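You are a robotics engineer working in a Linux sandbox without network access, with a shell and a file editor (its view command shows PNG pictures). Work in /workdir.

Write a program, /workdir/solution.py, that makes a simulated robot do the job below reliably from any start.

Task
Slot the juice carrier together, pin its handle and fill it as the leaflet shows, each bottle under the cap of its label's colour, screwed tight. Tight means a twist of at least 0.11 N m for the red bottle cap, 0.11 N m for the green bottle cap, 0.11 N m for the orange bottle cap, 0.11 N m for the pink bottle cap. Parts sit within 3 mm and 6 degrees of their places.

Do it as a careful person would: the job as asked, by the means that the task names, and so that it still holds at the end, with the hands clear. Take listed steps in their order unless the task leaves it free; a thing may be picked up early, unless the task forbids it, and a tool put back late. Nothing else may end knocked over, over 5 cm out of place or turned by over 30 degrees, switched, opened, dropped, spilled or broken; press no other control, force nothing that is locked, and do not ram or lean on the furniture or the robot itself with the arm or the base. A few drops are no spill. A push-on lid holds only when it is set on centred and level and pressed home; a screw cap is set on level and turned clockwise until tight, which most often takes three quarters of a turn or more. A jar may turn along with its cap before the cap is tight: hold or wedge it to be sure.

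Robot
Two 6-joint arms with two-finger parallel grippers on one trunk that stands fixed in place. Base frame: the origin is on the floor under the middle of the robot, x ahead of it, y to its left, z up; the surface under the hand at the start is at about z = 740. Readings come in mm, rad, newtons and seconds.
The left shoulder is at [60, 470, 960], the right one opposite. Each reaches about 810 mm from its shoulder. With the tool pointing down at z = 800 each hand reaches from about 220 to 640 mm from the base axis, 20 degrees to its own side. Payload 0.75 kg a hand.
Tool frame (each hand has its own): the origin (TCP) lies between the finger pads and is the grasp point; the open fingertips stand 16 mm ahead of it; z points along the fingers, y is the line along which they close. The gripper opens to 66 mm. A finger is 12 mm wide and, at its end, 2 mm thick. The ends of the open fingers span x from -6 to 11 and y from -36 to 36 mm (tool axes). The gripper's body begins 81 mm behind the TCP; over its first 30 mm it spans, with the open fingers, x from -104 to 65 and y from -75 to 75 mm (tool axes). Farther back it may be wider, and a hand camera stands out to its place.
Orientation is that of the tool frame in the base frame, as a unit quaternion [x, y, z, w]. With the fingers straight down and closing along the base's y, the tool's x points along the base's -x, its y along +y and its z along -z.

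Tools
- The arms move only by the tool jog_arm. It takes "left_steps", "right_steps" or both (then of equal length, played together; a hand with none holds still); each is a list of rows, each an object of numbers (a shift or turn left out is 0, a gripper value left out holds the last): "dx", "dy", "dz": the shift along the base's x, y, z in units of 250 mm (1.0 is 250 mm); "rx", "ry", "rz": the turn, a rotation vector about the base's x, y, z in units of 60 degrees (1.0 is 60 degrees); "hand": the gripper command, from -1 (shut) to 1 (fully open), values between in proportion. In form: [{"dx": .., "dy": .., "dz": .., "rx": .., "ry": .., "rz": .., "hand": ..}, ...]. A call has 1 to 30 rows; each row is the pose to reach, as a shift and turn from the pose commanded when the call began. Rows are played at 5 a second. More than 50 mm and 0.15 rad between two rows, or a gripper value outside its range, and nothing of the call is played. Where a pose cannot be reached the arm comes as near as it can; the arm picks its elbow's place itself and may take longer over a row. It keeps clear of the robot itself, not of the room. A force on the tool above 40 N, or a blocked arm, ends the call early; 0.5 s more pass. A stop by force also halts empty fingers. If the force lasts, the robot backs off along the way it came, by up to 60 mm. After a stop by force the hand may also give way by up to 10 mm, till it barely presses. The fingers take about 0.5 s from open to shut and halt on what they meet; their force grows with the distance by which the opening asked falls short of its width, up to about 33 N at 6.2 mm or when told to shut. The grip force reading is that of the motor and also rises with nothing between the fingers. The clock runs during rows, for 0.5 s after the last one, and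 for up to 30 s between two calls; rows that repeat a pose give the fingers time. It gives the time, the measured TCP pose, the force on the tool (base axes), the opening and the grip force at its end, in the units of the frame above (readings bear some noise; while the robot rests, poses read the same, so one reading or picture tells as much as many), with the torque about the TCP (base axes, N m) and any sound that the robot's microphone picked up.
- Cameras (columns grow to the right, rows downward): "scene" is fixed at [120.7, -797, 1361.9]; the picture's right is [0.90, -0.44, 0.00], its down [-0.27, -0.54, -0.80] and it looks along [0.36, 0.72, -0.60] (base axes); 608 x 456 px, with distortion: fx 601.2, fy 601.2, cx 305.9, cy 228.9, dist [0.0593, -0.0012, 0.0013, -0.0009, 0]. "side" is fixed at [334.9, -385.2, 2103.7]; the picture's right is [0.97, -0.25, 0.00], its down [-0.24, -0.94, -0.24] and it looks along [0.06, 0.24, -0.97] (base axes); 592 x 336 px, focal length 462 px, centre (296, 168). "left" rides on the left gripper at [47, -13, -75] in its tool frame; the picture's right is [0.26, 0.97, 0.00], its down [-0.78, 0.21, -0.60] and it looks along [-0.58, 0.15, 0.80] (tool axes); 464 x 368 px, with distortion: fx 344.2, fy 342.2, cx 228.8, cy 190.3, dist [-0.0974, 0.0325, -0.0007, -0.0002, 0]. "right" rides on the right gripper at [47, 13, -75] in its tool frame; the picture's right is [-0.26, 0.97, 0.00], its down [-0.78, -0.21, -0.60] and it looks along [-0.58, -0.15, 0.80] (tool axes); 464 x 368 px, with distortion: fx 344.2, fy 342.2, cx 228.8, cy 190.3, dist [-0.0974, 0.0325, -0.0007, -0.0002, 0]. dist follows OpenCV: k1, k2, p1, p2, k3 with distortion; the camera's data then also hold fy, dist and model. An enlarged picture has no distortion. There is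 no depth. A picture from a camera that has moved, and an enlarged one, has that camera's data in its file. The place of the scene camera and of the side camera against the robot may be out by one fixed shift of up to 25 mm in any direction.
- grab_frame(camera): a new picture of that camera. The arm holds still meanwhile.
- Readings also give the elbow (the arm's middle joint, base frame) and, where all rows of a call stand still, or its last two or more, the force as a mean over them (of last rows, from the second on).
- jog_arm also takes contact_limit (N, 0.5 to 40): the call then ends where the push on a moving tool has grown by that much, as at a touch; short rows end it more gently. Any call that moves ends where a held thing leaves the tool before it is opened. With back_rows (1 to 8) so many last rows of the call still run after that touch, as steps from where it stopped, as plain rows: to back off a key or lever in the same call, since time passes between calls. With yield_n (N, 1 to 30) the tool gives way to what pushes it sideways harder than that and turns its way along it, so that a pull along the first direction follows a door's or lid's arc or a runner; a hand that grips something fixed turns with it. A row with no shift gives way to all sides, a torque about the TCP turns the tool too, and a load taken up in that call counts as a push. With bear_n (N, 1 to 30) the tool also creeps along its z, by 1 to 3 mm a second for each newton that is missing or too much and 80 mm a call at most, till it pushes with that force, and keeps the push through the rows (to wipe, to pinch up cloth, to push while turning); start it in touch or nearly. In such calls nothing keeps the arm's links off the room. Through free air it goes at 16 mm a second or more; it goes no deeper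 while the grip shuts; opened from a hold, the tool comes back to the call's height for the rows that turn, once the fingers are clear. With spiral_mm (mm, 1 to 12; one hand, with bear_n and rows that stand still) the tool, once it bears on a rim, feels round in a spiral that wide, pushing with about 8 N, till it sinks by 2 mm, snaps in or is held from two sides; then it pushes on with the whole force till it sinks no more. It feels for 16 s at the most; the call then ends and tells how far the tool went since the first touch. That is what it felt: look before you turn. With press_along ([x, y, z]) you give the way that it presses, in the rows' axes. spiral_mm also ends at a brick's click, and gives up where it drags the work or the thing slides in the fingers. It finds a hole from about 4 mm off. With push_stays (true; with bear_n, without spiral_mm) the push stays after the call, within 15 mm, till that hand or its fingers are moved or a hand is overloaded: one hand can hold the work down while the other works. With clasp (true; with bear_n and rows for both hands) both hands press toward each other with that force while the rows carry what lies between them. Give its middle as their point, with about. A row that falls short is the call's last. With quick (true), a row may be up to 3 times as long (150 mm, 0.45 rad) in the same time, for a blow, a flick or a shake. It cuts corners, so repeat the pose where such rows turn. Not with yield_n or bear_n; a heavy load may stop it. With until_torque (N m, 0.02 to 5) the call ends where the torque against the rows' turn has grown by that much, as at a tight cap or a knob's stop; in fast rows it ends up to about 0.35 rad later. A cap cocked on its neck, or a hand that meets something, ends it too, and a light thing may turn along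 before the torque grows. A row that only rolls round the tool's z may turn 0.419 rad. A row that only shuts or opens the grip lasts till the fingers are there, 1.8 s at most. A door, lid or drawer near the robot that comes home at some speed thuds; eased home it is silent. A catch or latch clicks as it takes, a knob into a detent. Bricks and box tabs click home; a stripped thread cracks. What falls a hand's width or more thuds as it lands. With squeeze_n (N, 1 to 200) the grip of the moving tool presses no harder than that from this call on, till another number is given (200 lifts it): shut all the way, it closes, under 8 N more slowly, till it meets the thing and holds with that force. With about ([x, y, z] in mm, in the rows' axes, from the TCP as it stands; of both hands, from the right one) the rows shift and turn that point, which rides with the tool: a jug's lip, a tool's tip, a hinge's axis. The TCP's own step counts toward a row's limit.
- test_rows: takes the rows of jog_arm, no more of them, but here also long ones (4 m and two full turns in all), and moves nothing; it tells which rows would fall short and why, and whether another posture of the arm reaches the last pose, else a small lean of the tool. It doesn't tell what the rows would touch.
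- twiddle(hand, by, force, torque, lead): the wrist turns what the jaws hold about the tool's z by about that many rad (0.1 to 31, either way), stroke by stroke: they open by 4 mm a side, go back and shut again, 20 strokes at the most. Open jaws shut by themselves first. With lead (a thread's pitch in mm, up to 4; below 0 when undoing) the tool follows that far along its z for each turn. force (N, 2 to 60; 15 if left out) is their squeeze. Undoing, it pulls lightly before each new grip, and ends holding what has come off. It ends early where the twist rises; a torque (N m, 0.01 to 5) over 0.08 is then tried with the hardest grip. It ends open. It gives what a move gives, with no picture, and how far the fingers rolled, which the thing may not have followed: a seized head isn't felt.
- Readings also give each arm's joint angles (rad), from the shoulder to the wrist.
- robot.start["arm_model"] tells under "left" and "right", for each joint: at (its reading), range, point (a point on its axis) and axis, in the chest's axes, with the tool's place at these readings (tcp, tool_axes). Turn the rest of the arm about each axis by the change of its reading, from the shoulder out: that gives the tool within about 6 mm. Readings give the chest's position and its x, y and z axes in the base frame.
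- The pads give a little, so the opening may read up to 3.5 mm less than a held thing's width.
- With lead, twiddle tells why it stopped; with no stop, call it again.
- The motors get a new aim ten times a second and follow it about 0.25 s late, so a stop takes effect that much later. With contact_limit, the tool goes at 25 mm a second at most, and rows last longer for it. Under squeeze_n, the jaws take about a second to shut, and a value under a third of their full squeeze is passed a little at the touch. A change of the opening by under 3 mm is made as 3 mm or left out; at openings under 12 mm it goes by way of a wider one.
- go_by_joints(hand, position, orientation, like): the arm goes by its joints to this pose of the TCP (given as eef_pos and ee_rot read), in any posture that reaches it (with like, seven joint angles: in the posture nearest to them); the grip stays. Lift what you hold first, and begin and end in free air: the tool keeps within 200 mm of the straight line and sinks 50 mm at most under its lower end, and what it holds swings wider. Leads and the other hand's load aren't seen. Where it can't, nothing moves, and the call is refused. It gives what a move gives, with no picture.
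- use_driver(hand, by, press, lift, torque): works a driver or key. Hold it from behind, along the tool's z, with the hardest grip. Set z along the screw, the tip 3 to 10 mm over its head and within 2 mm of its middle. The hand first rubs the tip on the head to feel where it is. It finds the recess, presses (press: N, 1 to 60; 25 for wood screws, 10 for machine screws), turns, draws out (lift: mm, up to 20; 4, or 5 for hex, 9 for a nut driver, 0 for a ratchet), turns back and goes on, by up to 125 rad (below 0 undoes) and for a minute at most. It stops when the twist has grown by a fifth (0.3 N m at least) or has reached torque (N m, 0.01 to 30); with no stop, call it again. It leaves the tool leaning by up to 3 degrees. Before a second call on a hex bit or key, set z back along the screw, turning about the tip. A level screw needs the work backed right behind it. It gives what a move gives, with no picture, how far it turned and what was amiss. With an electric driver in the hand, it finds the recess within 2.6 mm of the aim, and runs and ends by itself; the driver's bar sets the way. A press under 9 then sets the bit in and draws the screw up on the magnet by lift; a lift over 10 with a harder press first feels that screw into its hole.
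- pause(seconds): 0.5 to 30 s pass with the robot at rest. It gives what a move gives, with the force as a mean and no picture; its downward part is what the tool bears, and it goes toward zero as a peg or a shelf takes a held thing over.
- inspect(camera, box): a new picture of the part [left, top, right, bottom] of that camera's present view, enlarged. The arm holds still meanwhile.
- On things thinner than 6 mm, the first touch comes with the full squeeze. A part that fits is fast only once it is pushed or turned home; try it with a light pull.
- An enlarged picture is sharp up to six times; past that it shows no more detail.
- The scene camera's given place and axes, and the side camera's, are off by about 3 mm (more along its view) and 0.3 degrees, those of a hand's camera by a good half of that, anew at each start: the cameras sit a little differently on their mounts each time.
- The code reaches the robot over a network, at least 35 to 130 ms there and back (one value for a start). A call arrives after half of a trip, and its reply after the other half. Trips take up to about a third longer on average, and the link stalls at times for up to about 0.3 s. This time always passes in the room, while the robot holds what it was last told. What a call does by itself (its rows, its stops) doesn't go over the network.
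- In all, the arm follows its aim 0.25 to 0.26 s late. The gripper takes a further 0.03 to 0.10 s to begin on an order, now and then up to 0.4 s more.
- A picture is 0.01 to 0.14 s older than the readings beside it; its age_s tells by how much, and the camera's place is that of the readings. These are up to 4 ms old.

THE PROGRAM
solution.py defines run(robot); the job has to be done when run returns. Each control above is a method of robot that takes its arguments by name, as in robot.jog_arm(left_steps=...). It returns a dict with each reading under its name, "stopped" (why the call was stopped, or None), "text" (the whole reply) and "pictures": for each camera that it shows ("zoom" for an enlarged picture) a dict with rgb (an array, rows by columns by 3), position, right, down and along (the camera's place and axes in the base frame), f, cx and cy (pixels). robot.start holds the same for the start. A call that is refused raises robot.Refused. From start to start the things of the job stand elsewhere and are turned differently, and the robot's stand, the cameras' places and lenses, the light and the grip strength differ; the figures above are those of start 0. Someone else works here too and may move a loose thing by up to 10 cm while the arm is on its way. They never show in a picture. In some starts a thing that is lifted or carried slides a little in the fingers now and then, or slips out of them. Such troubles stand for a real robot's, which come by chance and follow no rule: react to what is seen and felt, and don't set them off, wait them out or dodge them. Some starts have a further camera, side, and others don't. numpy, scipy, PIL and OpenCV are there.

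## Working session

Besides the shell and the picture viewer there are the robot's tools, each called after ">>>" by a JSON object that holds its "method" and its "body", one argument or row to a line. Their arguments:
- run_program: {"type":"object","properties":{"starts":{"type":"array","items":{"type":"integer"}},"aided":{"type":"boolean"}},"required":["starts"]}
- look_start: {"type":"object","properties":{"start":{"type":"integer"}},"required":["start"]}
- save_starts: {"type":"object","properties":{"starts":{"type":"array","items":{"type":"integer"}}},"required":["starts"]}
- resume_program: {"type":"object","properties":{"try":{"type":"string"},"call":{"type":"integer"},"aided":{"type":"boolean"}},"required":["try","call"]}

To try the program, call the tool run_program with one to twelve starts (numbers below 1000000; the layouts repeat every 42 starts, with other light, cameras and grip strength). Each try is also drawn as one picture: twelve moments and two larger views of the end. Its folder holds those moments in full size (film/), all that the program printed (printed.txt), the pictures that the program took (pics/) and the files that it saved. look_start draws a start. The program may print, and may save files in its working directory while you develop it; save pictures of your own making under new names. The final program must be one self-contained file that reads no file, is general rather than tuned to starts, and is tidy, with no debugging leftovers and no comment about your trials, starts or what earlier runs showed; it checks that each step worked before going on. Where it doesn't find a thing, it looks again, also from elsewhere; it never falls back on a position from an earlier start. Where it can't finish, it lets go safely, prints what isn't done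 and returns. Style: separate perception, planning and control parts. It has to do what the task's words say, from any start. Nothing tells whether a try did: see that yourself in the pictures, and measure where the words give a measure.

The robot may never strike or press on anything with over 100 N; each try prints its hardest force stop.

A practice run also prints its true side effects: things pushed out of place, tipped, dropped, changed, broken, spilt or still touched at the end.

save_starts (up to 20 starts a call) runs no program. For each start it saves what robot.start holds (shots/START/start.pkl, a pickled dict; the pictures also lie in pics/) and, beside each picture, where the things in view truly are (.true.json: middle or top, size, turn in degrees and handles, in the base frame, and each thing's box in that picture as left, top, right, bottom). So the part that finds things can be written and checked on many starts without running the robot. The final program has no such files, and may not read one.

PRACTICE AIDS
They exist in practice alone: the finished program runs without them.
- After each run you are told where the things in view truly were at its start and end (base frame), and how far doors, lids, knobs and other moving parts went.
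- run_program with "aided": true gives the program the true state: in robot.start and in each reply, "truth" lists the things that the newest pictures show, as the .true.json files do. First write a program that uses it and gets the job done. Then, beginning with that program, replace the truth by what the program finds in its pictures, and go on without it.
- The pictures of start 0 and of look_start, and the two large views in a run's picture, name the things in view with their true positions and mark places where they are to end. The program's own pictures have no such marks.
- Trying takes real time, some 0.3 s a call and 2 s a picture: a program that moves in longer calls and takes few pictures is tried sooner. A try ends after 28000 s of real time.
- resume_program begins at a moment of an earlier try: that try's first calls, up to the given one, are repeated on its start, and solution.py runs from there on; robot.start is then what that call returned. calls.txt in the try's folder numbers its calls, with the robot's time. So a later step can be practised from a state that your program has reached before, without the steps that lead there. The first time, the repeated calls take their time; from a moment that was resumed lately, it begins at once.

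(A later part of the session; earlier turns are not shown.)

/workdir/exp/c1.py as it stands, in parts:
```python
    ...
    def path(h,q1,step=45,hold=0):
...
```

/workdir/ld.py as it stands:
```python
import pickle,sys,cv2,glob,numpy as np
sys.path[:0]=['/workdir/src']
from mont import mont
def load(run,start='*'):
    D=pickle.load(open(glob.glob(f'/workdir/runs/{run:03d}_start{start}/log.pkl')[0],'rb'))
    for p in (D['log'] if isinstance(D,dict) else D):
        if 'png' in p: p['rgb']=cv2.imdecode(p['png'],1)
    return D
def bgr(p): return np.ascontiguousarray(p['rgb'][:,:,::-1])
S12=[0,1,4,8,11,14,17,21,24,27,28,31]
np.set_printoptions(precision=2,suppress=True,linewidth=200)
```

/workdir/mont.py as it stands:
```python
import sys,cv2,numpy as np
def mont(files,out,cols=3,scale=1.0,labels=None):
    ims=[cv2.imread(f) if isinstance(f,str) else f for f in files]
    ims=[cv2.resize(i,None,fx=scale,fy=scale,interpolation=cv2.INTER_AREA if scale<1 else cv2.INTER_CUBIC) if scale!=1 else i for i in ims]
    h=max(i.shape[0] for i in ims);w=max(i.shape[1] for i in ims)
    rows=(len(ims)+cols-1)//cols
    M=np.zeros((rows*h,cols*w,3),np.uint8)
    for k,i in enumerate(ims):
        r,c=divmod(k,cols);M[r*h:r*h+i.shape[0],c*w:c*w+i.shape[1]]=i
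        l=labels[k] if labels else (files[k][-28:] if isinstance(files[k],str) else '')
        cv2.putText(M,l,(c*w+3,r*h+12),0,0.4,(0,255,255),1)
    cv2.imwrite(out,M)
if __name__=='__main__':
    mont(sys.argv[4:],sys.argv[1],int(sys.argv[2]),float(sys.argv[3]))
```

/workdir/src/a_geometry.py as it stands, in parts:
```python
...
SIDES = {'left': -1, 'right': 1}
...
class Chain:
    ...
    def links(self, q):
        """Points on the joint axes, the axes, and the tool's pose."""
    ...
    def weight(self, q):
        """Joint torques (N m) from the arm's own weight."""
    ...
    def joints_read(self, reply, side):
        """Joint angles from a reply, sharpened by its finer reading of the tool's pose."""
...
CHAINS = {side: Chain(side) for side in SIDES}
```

View /workdir/v/a.png

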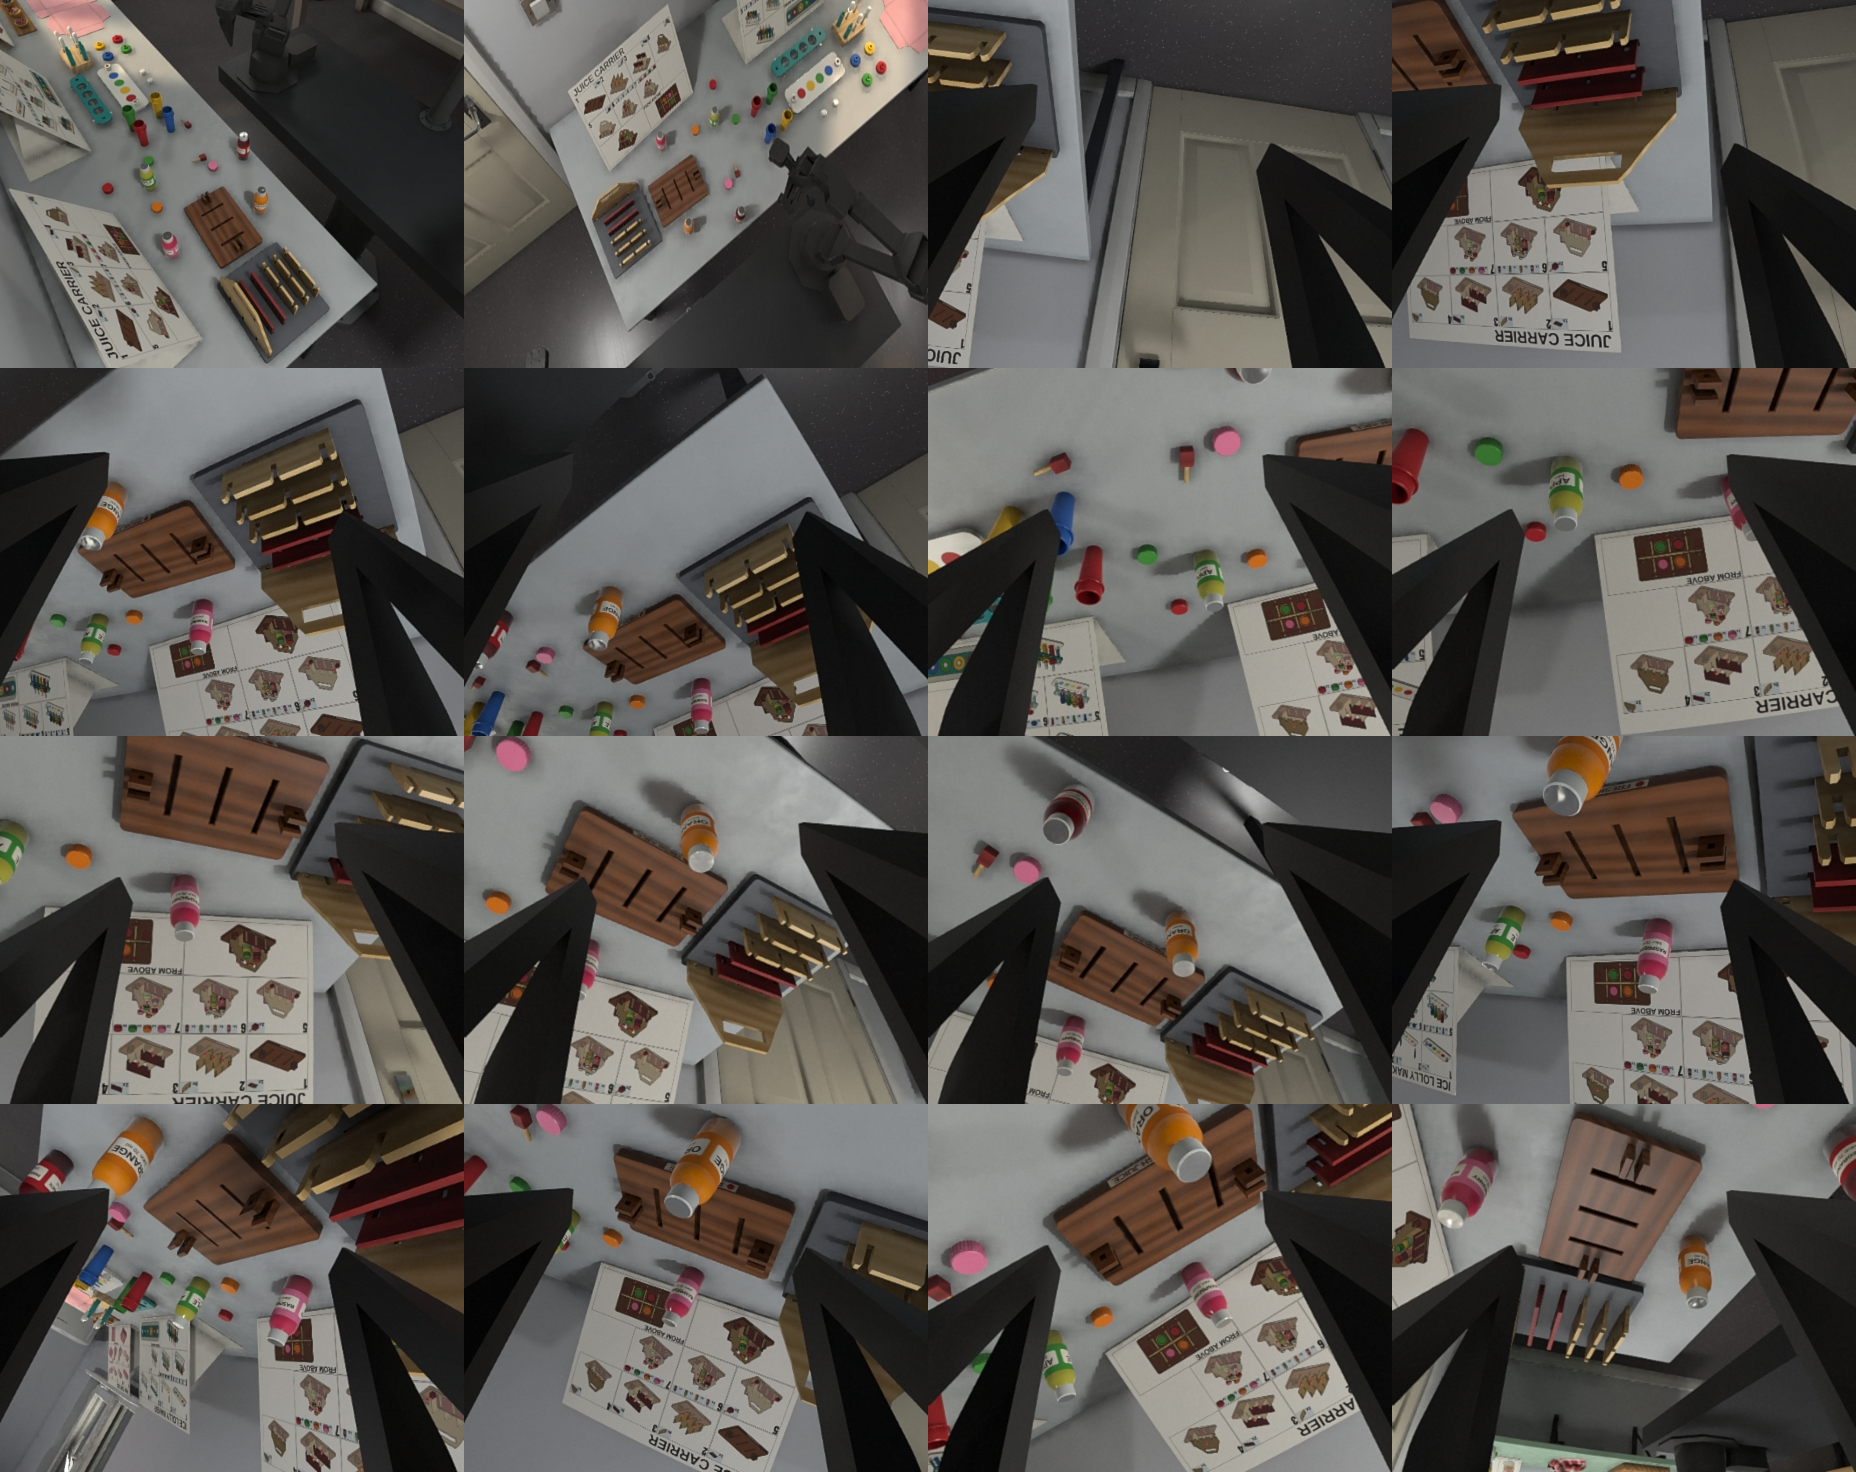

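```bash
cd /workdir && cat > t5.py <<'E'
from ld import *
from a_geometry import *
from scipy.optimize import least_squares
def data(s,h):
    c=CHAINS[h];out=[]
    for hh,step,qs,r in load(12,s)['moves']:
        if hh!=h: continue
        q=c.joints_read(r,h);P,A,T=c.links(q);F=np.array(r[h+'_ft_force']);M=np.array(r[h+'_moment'])
        tau=np.array([A[j]@(np.cross((P[3]-P[j])/1000,F) if j<3 else M) for j in range(6)])
        out.append((step,np.array(qs),np.array([c.weight(x) for x in qs]),q,tau))
    return out
if __name__=='__main__':
  for s in (0,1,4,11,17):
   for h in SIDES:
    D=data(s,h);line=''
    for j in range(6):
        def sim(x):
            e=[];q=D[0][3][j]
            for step,C,G,qm,tau in D[1:]:
                for c,g in zip(C[:,j],G[:,j]):
                    w=(x[1]+x[2]*abs(g))*1e-3;m=c+(x[0]*g+x[3])*1e-3;q=min(max(q,m-w),m+w)
                e.append(qm[j]-q);q=qm[j]
            return np.array(e)*1e3
        x0=np.array([[0,2.6,2.2,11,8,0][j],2,[0,1.,1,1,1,0][j],0]);r=least_squares(lambda x:np.r_[sim(x),(x-x0)*[.05,.01,.1,.5]],x0,loss='soft_l1');e=sim(r.x);slow=np.array([d[0]==8 for d in D[1:]])
        A=np.array([[d[4][j],d[2][-1,j],1] for d in D]);y=np.array([(d[1][-1,j]-d[3][j])*1e3 for d in D]);k=np.linalg.lstsq(A,y,rcond=None)[0]
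        line+=f' |{r.x[0]:4.1f} {r.x[1]:4.1f} {r.x[2]:4.1f} {r.x[3]:4.1f} e{e[~slow].std():.1f}/{e[slow].std():.1f} k{k[0]:.1f}'
    print(f'{s:2d}',h[0],line)
E
python3 t5.py; python3 - <<'E'
import sys;sys.path.insert(0,'/workdir')
from t5 import *
D=data(4,'left');prev=D[0]
for d in D[10:]:
    print(f'{str(d[0]):3s}','dc',((d[1][-1]-prev[1][-1])*1e3).round().astype(int),'c-q',((d[1][-1]-d[3])*1e3).round(1),'g',d[2][-1][1:5].round(1));prev=d
E
```

```text
 0 l  | 0.0  1.7  0.0 -0.2 e4.1/1.6 k-2.7 | 2.7  6.1  1.0  0.1 e4.5/1.5 k-6.3 | 6.9 -0.5  2.2 -16.8 e7.2/2.6 k-5.1 |14.0  1.3 11.2 -1.5 e3.4/2.2 k-28.0 |-6.8  4.3  0.2  1.1 e4.3/2.2 k-15.2 |-46.0  2.9 14.1 -2.1 e5.7/2.6 k7.2
 0 r  | 0.0  2.9  0.0 -1.1 e2.8/1.7 k-6.9 | 2.2  3.3  1.4  1.4 e3.0/1.2 k-6.1 | 2.7  9.7 -0.5 -1.1 e5.2/2.4 k-5.5 | 9.8  3.5  1.6  0.4 e2.3/1.8 k-32.2 |10.3  0.9 11.4 -1.8 e4.1/1.6 k-11.8 |-0.6  2.9  1.0 -0.1 e4.8/2.2 k16.6
 1 l  | 0.0  1.7  0.0 -0.1 e3.0/1.2 k-3.6 | 2.7  3.5  1.6 -1.0 e2.3/1.3 k-6.4 | 2.7 -9.5  5.5 -0.1 e4.2/2.9 k-6.9 |12.4  3.2 -2.1  1.3 e3.2/0.5 k-28.9 | 4.5  5.4 -2.5 -0.9 e4.8/2.2 k-16.6 |184.5  4.3 -5.5 -1.7 e3.7/2.9 k46.5
 1 r  | 0.0  3.1  0.0 -0.4 e3.6/1.4 k-4.5 | 2.0  3.7  1.6  2.8 e3.1/1.0 k-6.3 | 3.0  9.9 -0.3 -1.2 e5.5/2.2 k-6.4 |11.1  1.9  8.6  1.3 e4.1/1.9 k-32.1 |12.5  4.2  1.4 -2.0 e4.3/2.0 k-15.3 |-24.6  4.1 -2.1 -1.2 e5.3/3.9 k90.9
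 4 l  | 0.0  1.8 -0.0 -0.1 e5.2/1.7 k-5.4 | 2.3  7.5  1.0  0.5 e3.0/1.5 k-7.2 | 2.7  7.9  0.7 -0.3 e5.7/3.6 k-7.1 | 9.9  5.1  0.1  0.5 e4.5/2.0 k-43.7 |13.2  4.1 -3.1 -1.4 e3.9/1.9 k-18.0 |-14.7  3.3  6.2 -1.9 e6.9/3.2 k46.3
 4 r  | 0.0  2.8  0.0 -0.0 e3.5/1.5 k-5.7 | 2.2  3.1  1.8  1.6 e3.2/1.8 k-6.7 | 2.3 -10.1  4.9  0.4 e7.1/2.8 k-7.1 |15.6  1.8  9.7 -1.0 e3.3/2.2 k-23.3 |17.0  4.7  6.4 -3.5 e5.9/1.7 k-17.9 | 4.6  5.3 -4.4 -0.2 e3.6/3.6 k49.1
11 l  | 0.0  2.2 -0.0  0.1 e3.3/1.1 k-4.2 | 2.1  3.9  1.7  2.5 e1.6/1.5 k-6.8 | 2.3 18.9 -2.4  1.1 e4.3/2.2 k-6.5 | 9.4  2.7  6.0 -1.0 e3.2/1.7 k-37.3 | 6.5  4.2 -1.5 -2.0 e3.1/1.7 k-15.2 |18.0  3.7  5.4 -0.5 e3.3/1.8 k20.0
11 r  | 0.0  2.3  0.0 -0.4 e2.9/0.9 k-3.1 | 1.9  2.8  1.6  4.0 e2.2/1.3 k-6.5 | 2.8 30.6 -6.1 -2.0 e3.3/2.7 k-5.9 |17.9  2.9  5.3  0.1 e3.7/2.2 k-35.6 |11.6  3.9  4.5 -2.3 e3.3/3.1 k-15.7 |-0.3  3.3  2.5 -2.8 e5.3/1.1 k46.5
17 l  | 0.0  1.3  0.0  0.1 e7.2/1.2 k-2.8 | 2.0  3.3  1.6  3.2 e5.5/0.9 k-6.3 | 2.5 -0.2  2.9 -0.5 e12.1/2.3 k-6.9 | 9.3  2.5  8.0 -0.4 e3.4/2.4 k-34.5 | 4.3  3.2 10.6  0.4 e6.6/1.4 k-20.3 |57.4  3.5 -16.3  0.5 e9.0/2.6 k42.7
17 r  | 0.0  2.0 -0.0 -0.4 e5.5/1.2 k-3.8 | 2.5  4.2  1.3 -1.7 e5.3/1.4 k-6.3 | 3.2 -1.0  2.3 -0.8 e8.1/1.2 k-6.8 |13.3  2.3  3.9  1.0 e3.8/0.9 k-24.5 | 3.1  3.2  2.1 -2.2 e4.6/1.2 k-15.7 |10.8  4.0  6.0 -1.1 e6.0/2.4 k33.1
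45  dc [ 746 1018 -777 -396 -187 1063] c-q [  1.9 -27.   -2.8 -13.1  -1.4  12.4] g [6.8 3.8 0.3 0.1]
45  dc [  44  446 -544 -133  183  798] c-q [ -0.4   4.2 -36.4  -6.   12.    3.3] g [8.8 3.8 0.5 0. ]
45  dc [ 121 -565 1006 -358 -617  467] c-q [ -1.2 -28.8   7.4 -17.  -11.4   6. ] g [ 5.7  3.5  0.4 -0. ]
45  dc [ -399  -417   384   384  -223 -2135] c-q [ -9.2 -19.9   1.7  10.   -6.7 -14.9] g [3.4 3.7 0.2 0.4]
45  dc [  41  616 -930  500  806 -140] c-q [  2.1  -1.1 -20.5   7.5   3.2  -1.6] g [7.1 3.8 0.  0.1]
8   dc [  0  16  44   0 -60   0] c-q [ 1.7 -6.   5.6  5.2 -8.2 -1.6] g [7.2 3.7 0.  0.1]
8   dc [ 0  3  6  0 -9  0] c-q [ 1.7 -6.4  6.3  5.1 -7.6 -1.6] g [7.2 3.7 0.  0.1]
8   dc [-5  6 -9  0  3 -5] c-q [-3.8 -5.9 -4.6  4.8 -2.7 -5.3] g [7.2 3.7 0.  0.1]
8   dc [ -8 -16  25   0  -9  -8] c-q [ -5.3 -21.8   0.9   4.6  -1.9  -5.8] g [7.1 3.7 0.  0.1]
8   dc [ 10  21 -34   0  12  10] c-q [  2.1  -3.8 -18.4   4.5   4.    0.4] g [7.2 3.7 0.  0.1]
8   dc [ 14 -16  25   0  -9  14] c-q [  2.9 -20.2  -0.9   5.   -2.8   1. ] g [7.1 3.7 0.  0.1]
8   dc [  0 -10 -25   0  35   0] c-q [  1.1 -30.3 -13.7   5.    2.1  -0.4] g [7.1 3.7 0.  0.1]
45  dc [-110 -123  198 -334 -485  658] c-q [ -0.1 -30.1   0.6 -12.8  -7.3   7.6] g [6.7 4.  0.2 0.3]
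8   dc [  0  22  38 -19 -57  28] c-q [-0.3 -8.2 -0.7 -6.7 -6.9  7.2] g [6.7 3.9 0.2 0.3]
8   dc [ 0  4  5 -3 -8  4] c-q [-0.3 -4.6 -4.5 -4.7 -4.6  4.6] g [6.7 3.9 0.2 0.3]
8   dc [-5  6 -9  4  1 -8] c-q [ -1.1  -2.3 -13.8  -0.9  -3.5   2.4] g [6.8 3.9 0.2 0.3]
8   dc [-10 -14  20   3  -9  -9] c-q [ -4.3 -16.4   0.4  -0.3  -5.6  -1.2] g [6.7 3.9 0.2 0.3]
8   dc [ 13  18 -27  -3  13  11] c-q [  2.   -5.  -15.2  -3.5  -0.3   5.3] g [6.8 3.9 0.2 0.3]
8   dc [ 14 -16  24 -10  -3  22] c-q [  1.6 -21.5  -1.   -6.6  -2.7   3.7] g [6.7 3.9 0.2 0.3]
8   dc [  0 -14 -22  12  34 -17] c-q [  0.7 -30.9 -14.7   0.3  -1.5  -1.7] g [6.7 3.9 0.2 0.3]
45  dc [ -254  -410   496   635   147 -1782] c-q [ -2.6 -19.    3.4   5.3   2.6  -4.8] g [ 3.9  3.6 -0.2  0.2]
8   dc [  0  32  41  15 -69 -26] c-q [ 0.9  1.4 -2.7 -0.3 -3.9  4.4] g [ 3.9  3.5 -0.2  0.1]
8   dc [  0   5   6   3 -10  -4] c-q [ 2.2  2.1 -3.3 -0.2 -3.6  5.1] g [ 4.   3.5 -0.2  0.1]
8   dc [-6  8 -9  1  2 -6] c-q [  1.6   3.1 -12.1  -0.8  -0.1   3.9] g [ 4.   3.5 -0.2  0.1]
8   dc [-17 -10  11   3   4 -19] c-q [ 0.  -7.9 -3.6 -0.7  3.3  4.3] g [ 3.9  3.5 -0.2  0.1]
8   dc [ 23  14 -15  -4  -5  25] c-q [  4.3  -0.3 -19.7  -5.3   0.8   7.3] g [ 4.   3.5 -0.2  0.1]
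8   dc [ 16 -21  23  -2  -6  16] c-q [  3.9 -19.4   0.5  -4.3  -1.6   4.1] g [ 3.9  3.5 -0.2  0.1]
8   dc [  0 -20 -24 -10  42  16] c-q [  0.9 -19.1 -16.4  -3.7   5.4   3. ] g [ 3.8  3.5 -0.2  0.2]
45  dc [-227 -583   72 -287  484 1027] c-q [-14.6 -12.    2.4   1.    5.   -9. ] g [ 0.8  4.  -0.   0.2]
```

```bash
cd /workdir && python3 - <<'E'
import sys;sys.path.insert(0,'/workdir')
from t5 import *
np.set_printoptions(formatter={'float':lambda x:f'{x:6.1f}'})
for s,h in((4,'left'),(17,'right')):
  D=data(s,h);prev=D[13]
  for d in D[14:32]:
    print(f'{str(d[0]):3s}','dq',((d[3]-prev[3])*1e3),'c-q+sag',((d[1][-1]-d[3])*1e3+d[2][-1]*[0,2.3,2.3,11,8,0]),'tau*k',d[4]*[4,6.5,6.5,30,15,40]);prev=d
E
```

```text
45  dq [  29.7  597.7 -907.7  502.3  795.8 -153.4] c-q+sag [   2.1   15.3  -11.9    7.6    3.8   -1.6] tau*k [   1.4   -5.9   11.5   -2.1   -1.7   -0.7]
8   dq [   0.4   20.5   17.9    2.4  -48.2    0.0] c-q+sag [   1.7   10.5   14.1    5.2   -7.6   -1.6] tau*k [  -0.3  -11.0   -9.2   -1.5    3.3   -0.0]
8   dq [   0.0    3.1    5.5    0.0   -9.3    0.0] c-q+sag [   1.7   10.1   14.7    5.2   -7.1   -1.6] tau*k [   0.7   -9.5   -8.3   -3.1    3.0   -1.6]
8   dq [   0.2    5.4    1.5    0.3   -1.5   -1.7] c-q+sag [  -3.8   10.6    3.9    4.9   -2.2   -5.3] tau*k [   1.3   -8.7   -0.6   -2.8    1.8   -1.2]
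8   dq [  -6.4   -0.0   19.7    0.2  -10.1   -7.3] c-q+sag [  -5.3   -5.5    9.4    4.7   -1.4   -5.8] tau*k [   2.1    3.6   -9.0   -2.4    3.9    0.0]
8   dq [   3.0    3.3  -14.5    0.2    6.5    4.3] c-q+sag [   2.1   12.8   -9.9    4.5    4.5    0.4] tau*k [  -1.9   -8.4   11.8   -2.4   -4.1   -1.5]
8   dq [  13.3    0.8    7.2   -0.5   -2.4   13.5] c-q+sag [   2.9   -3.8    7.6    5.0   -2.2    1.0] tau*k [   0.7    2.9  -10.3   -1.4    3.6   -1.2]
8   dq [   1.8   -0.2  -12.4   -0.0   30.6    1.4] c-q+sag [   1.1  -13.9   -5.1    5.0    2.6   -0.4] tau*k [  -1.1   15.6   11.4   -3.2   -3.1   -1.4]
45  dq [-109.0 -122.8  183.4 -316.1 -475.2  649.8] c-q+sag [  -0.1  -14.8    9.7  -10.4   -4.6    7.6] tau*k [  -0.4   19.0   -7.8    2.2    2.8    0.9]
8   dq [   0.2   -0.1   39.8  -24.8  -57.1   27.9] c-q+sag [  -0.3    7.2    8.3   -4.3   -4.3    7.2] tau*k [   0.7   -7.1  -11.3    1.9    3.4    1.6]
8   dq [  -0.0   -0.1    9.2   -5.0  -10.7    7.0] c-q+sag [  -0.3   10.9    4.4   -2.3   -2.0    4.6] tau*k [   0.6   -6.0   -9.2    2.7    4.1    1.8]
8   dq [  -4.6    3.8    0.1   -0.1    0.0   -5.9] c-q+sag [  -1.1   13.3   -4.9    1.4   -0.8    2.4] tau*k [  -0.6  -10.1    5.1   -3.0    2.3   -2.2]
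8   dq [  -6.5    0.6    6.1    2.0   -7.3   -5.1] c-q+sag [  -4.3   -1.1    9.3    2.0   -2.9   -1.2] tau*k [   0.5    1.0  -10.3   -2.9    3.4   -1.3]
8   dq [   6.6    6.7  -11.5   -0.2    7.3    5.0] c-q+sag [   2.0   10.6   -6.3   -1.1    2.3    5.3] tau*k [  -0.8   -7.6   10.9   -0.6   -3.7   -1.4]
8   dq [  14.7    0.3   10.1   -6.7   -0.5   23.2] c-q+sag [   1.6   -6.1    7.9   -4.2   -0.1    3.7] tau*k [  -1.3    8.5   -9.3    4.4    0.4    3.3]
8   dq [   0.9   -4.5   -8.5    5.1   32.5  -12.1] c-q+sag [   0.7  -15.6   -5.7    2.8    1.1   -1.7] tau*k [  -0.5   18.1   12.2   -2.0   -3.8   -0.9]
45  dq [-251.1 -422.3  478.4  629.9  142.9 -1779.1] c-q+sag [  -2.6  -10.1   11.7    2.9    3.8   -4.8] tau*k [   1.2   12.2   -7.6   -3.1   -4.0   -1.6]
8   dq [  -3.5   11.6   46.7   20.9  -63.0  -35.0] c-q+sag [   0.9   10.4    5.3   -2.6   -2.7    4.4] tau*k [   0.4   -8.3  -10.7   -2.9    3.4   -1.0]
45  dq [-121.7 -837.7 1308.0  441.6 -791.2  114.4] c-q+sag [  10.6  -10.0    5.4   -6.0   -7.8   21.3] tau*k [  -0.0    6.3   -7.9   -3.3    4.4   -3.3]
45  dq [ 881.8  832.4 -1144.9 -715.9  682.2 1892.5] c-q+sag [  -1.3   16.2  -15.1   -5.0   10.3    5.1] tau*k [   2.7   -6.4    8.6    3.3   -2.7    0.7]
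8   dq [  -1.3   21.3   22.8   -3.2  -49.3    1.9] c-q+sag [  -0.0   10.6    6.0   -1.8   -0.0    3.3] tau*k [   1.8  -12.0   -9.4    3.7    3.5   -0.4]
8   dq [  -0.3    0.3    7.8   -0.1   -9.4    1.1] c-q+sag [   0.2   12.9    4.3   -1.8    0.6    2.2] tau*k [  -2.2  -13.4   -8.8    3.7    4.3    0.8]
8   dq [  -0.9    2.3    0.8    0.7   -1.1    0.3] c-q+sag [  -4.2   16.7   -5.8   -2.5    5.1   -3.3] tau*k [  -0.9   -8.8    0.9    3.0    0.2    2.4]
8   dq [   1.0   19.8  -22.2   -0.7    9.0    1.9] c-q+sag [   2.6   13.3   -9.4   -1.8    5.7    2.5] tau*k [  -1.1   -7.5    9.2    2.4   -3.3   -0.9]
8   dq [  -5.9    0.3   19.2    0.5   -4.9   -5.2] c-q+sag [  -1.8   -8.8    5.7   -2.3   -2.1   -2.6] tau*k [   1.2   14.5   -6.6    3.2    3.9    1.1]
8   dq [   7.7  -10.5   26.9   -0.4  -12.5    6.7] c-q+sag [   4.6  -14.1    3.4   -1.9    1.4    4.8] tau*k [  -0.7   14.6   -8.2    3.1    4.4    1.5]
8   dq [   0.4  -11.3  -12.2    0.1   29.5    2.0] c-q+sag [   4.2  -13.3   -9.4   -2.0    7.4    2.8] tau*k [  -0.3   18.7    9.5    4.1   -3.8    2.2]
45  dq [-103.1 -112.8  165.5 -325.0 -466.1  656.1] c-q+sag [   2.2  -13.1    6.3   -8.4   -2.9    9.7] tau*k [   0.9   16.2   -7.6    3.1    3.5    2.2]
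8   dq [   0.1   -1.4   40.1  -21.0  -60.9   28.2] c-q+sag [   2.1   10.1    4.6   -6.2    1.2    9.0] tau*k [   0.0   -9.3   -9.4    4.3    4.2    3.3]
8   dq [  -0.4    2.8    4.6   -3.5   -8.7    4.8] c-q+sag [   2.5   10.9    5.3   -5.7    1.5    8.6] tau*k [   0.0  -11.7   -8.9    3.7    4.5    3.1]
8   dq [  -0.7    4.4    0.5   -1.3   -0.1   -1.8] c-q+sag [  -2.2   12.7   -4.4   -0.7    2.8    2.4] tau*k [  -0.7  -11.6    0.8    0.4    2.1    1.1]
8   dq [   3.1   13.0  -15.7    0.2    5.6    0.2] c-q+sag [   4.2   13.6   -9.4   -3.3    6.8   10.4] tau*k [  -2.8   -7.9    9.5    1.5   -4.0    0.9]
8   dq [  -6.9    0.6   14.0   -0.3   -7.2   -3.4] c-q+sag [  -1.6   -5.5    4.1    0.1    1.3    2.6] tau*k [   1.1   11.1   -7.0   -0.8    4.1   -0.3]
8   dq [  10.2   -8.5   24.5   -5.2   -3.5   16.0] c-q+sag [   2.5  -13.5    3.9   -4.6    1.9    8.2] tau*k [  -0.2   17.3   -6.9    3.4    4.3    3.6]
8   dq [   0.0  -15.9   -5.9    6.9   27.4  -11.0] c-q+sag [   2.5  -11.7  -12.2    0.7    8.4    1.8] tau*k [  -0.1   19.9   11.9   -3.9   -3.8   -3.6]
45  dq [-242.1 -412.5  461.7  624.6  154.5 -1768.1] c-q+sag [  -3.5   -6.6    8.3    4.5    5.7   -6.7] tau*k [   1.2   12.4   -4.1   -4.0   -4.2   -3.1]
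```

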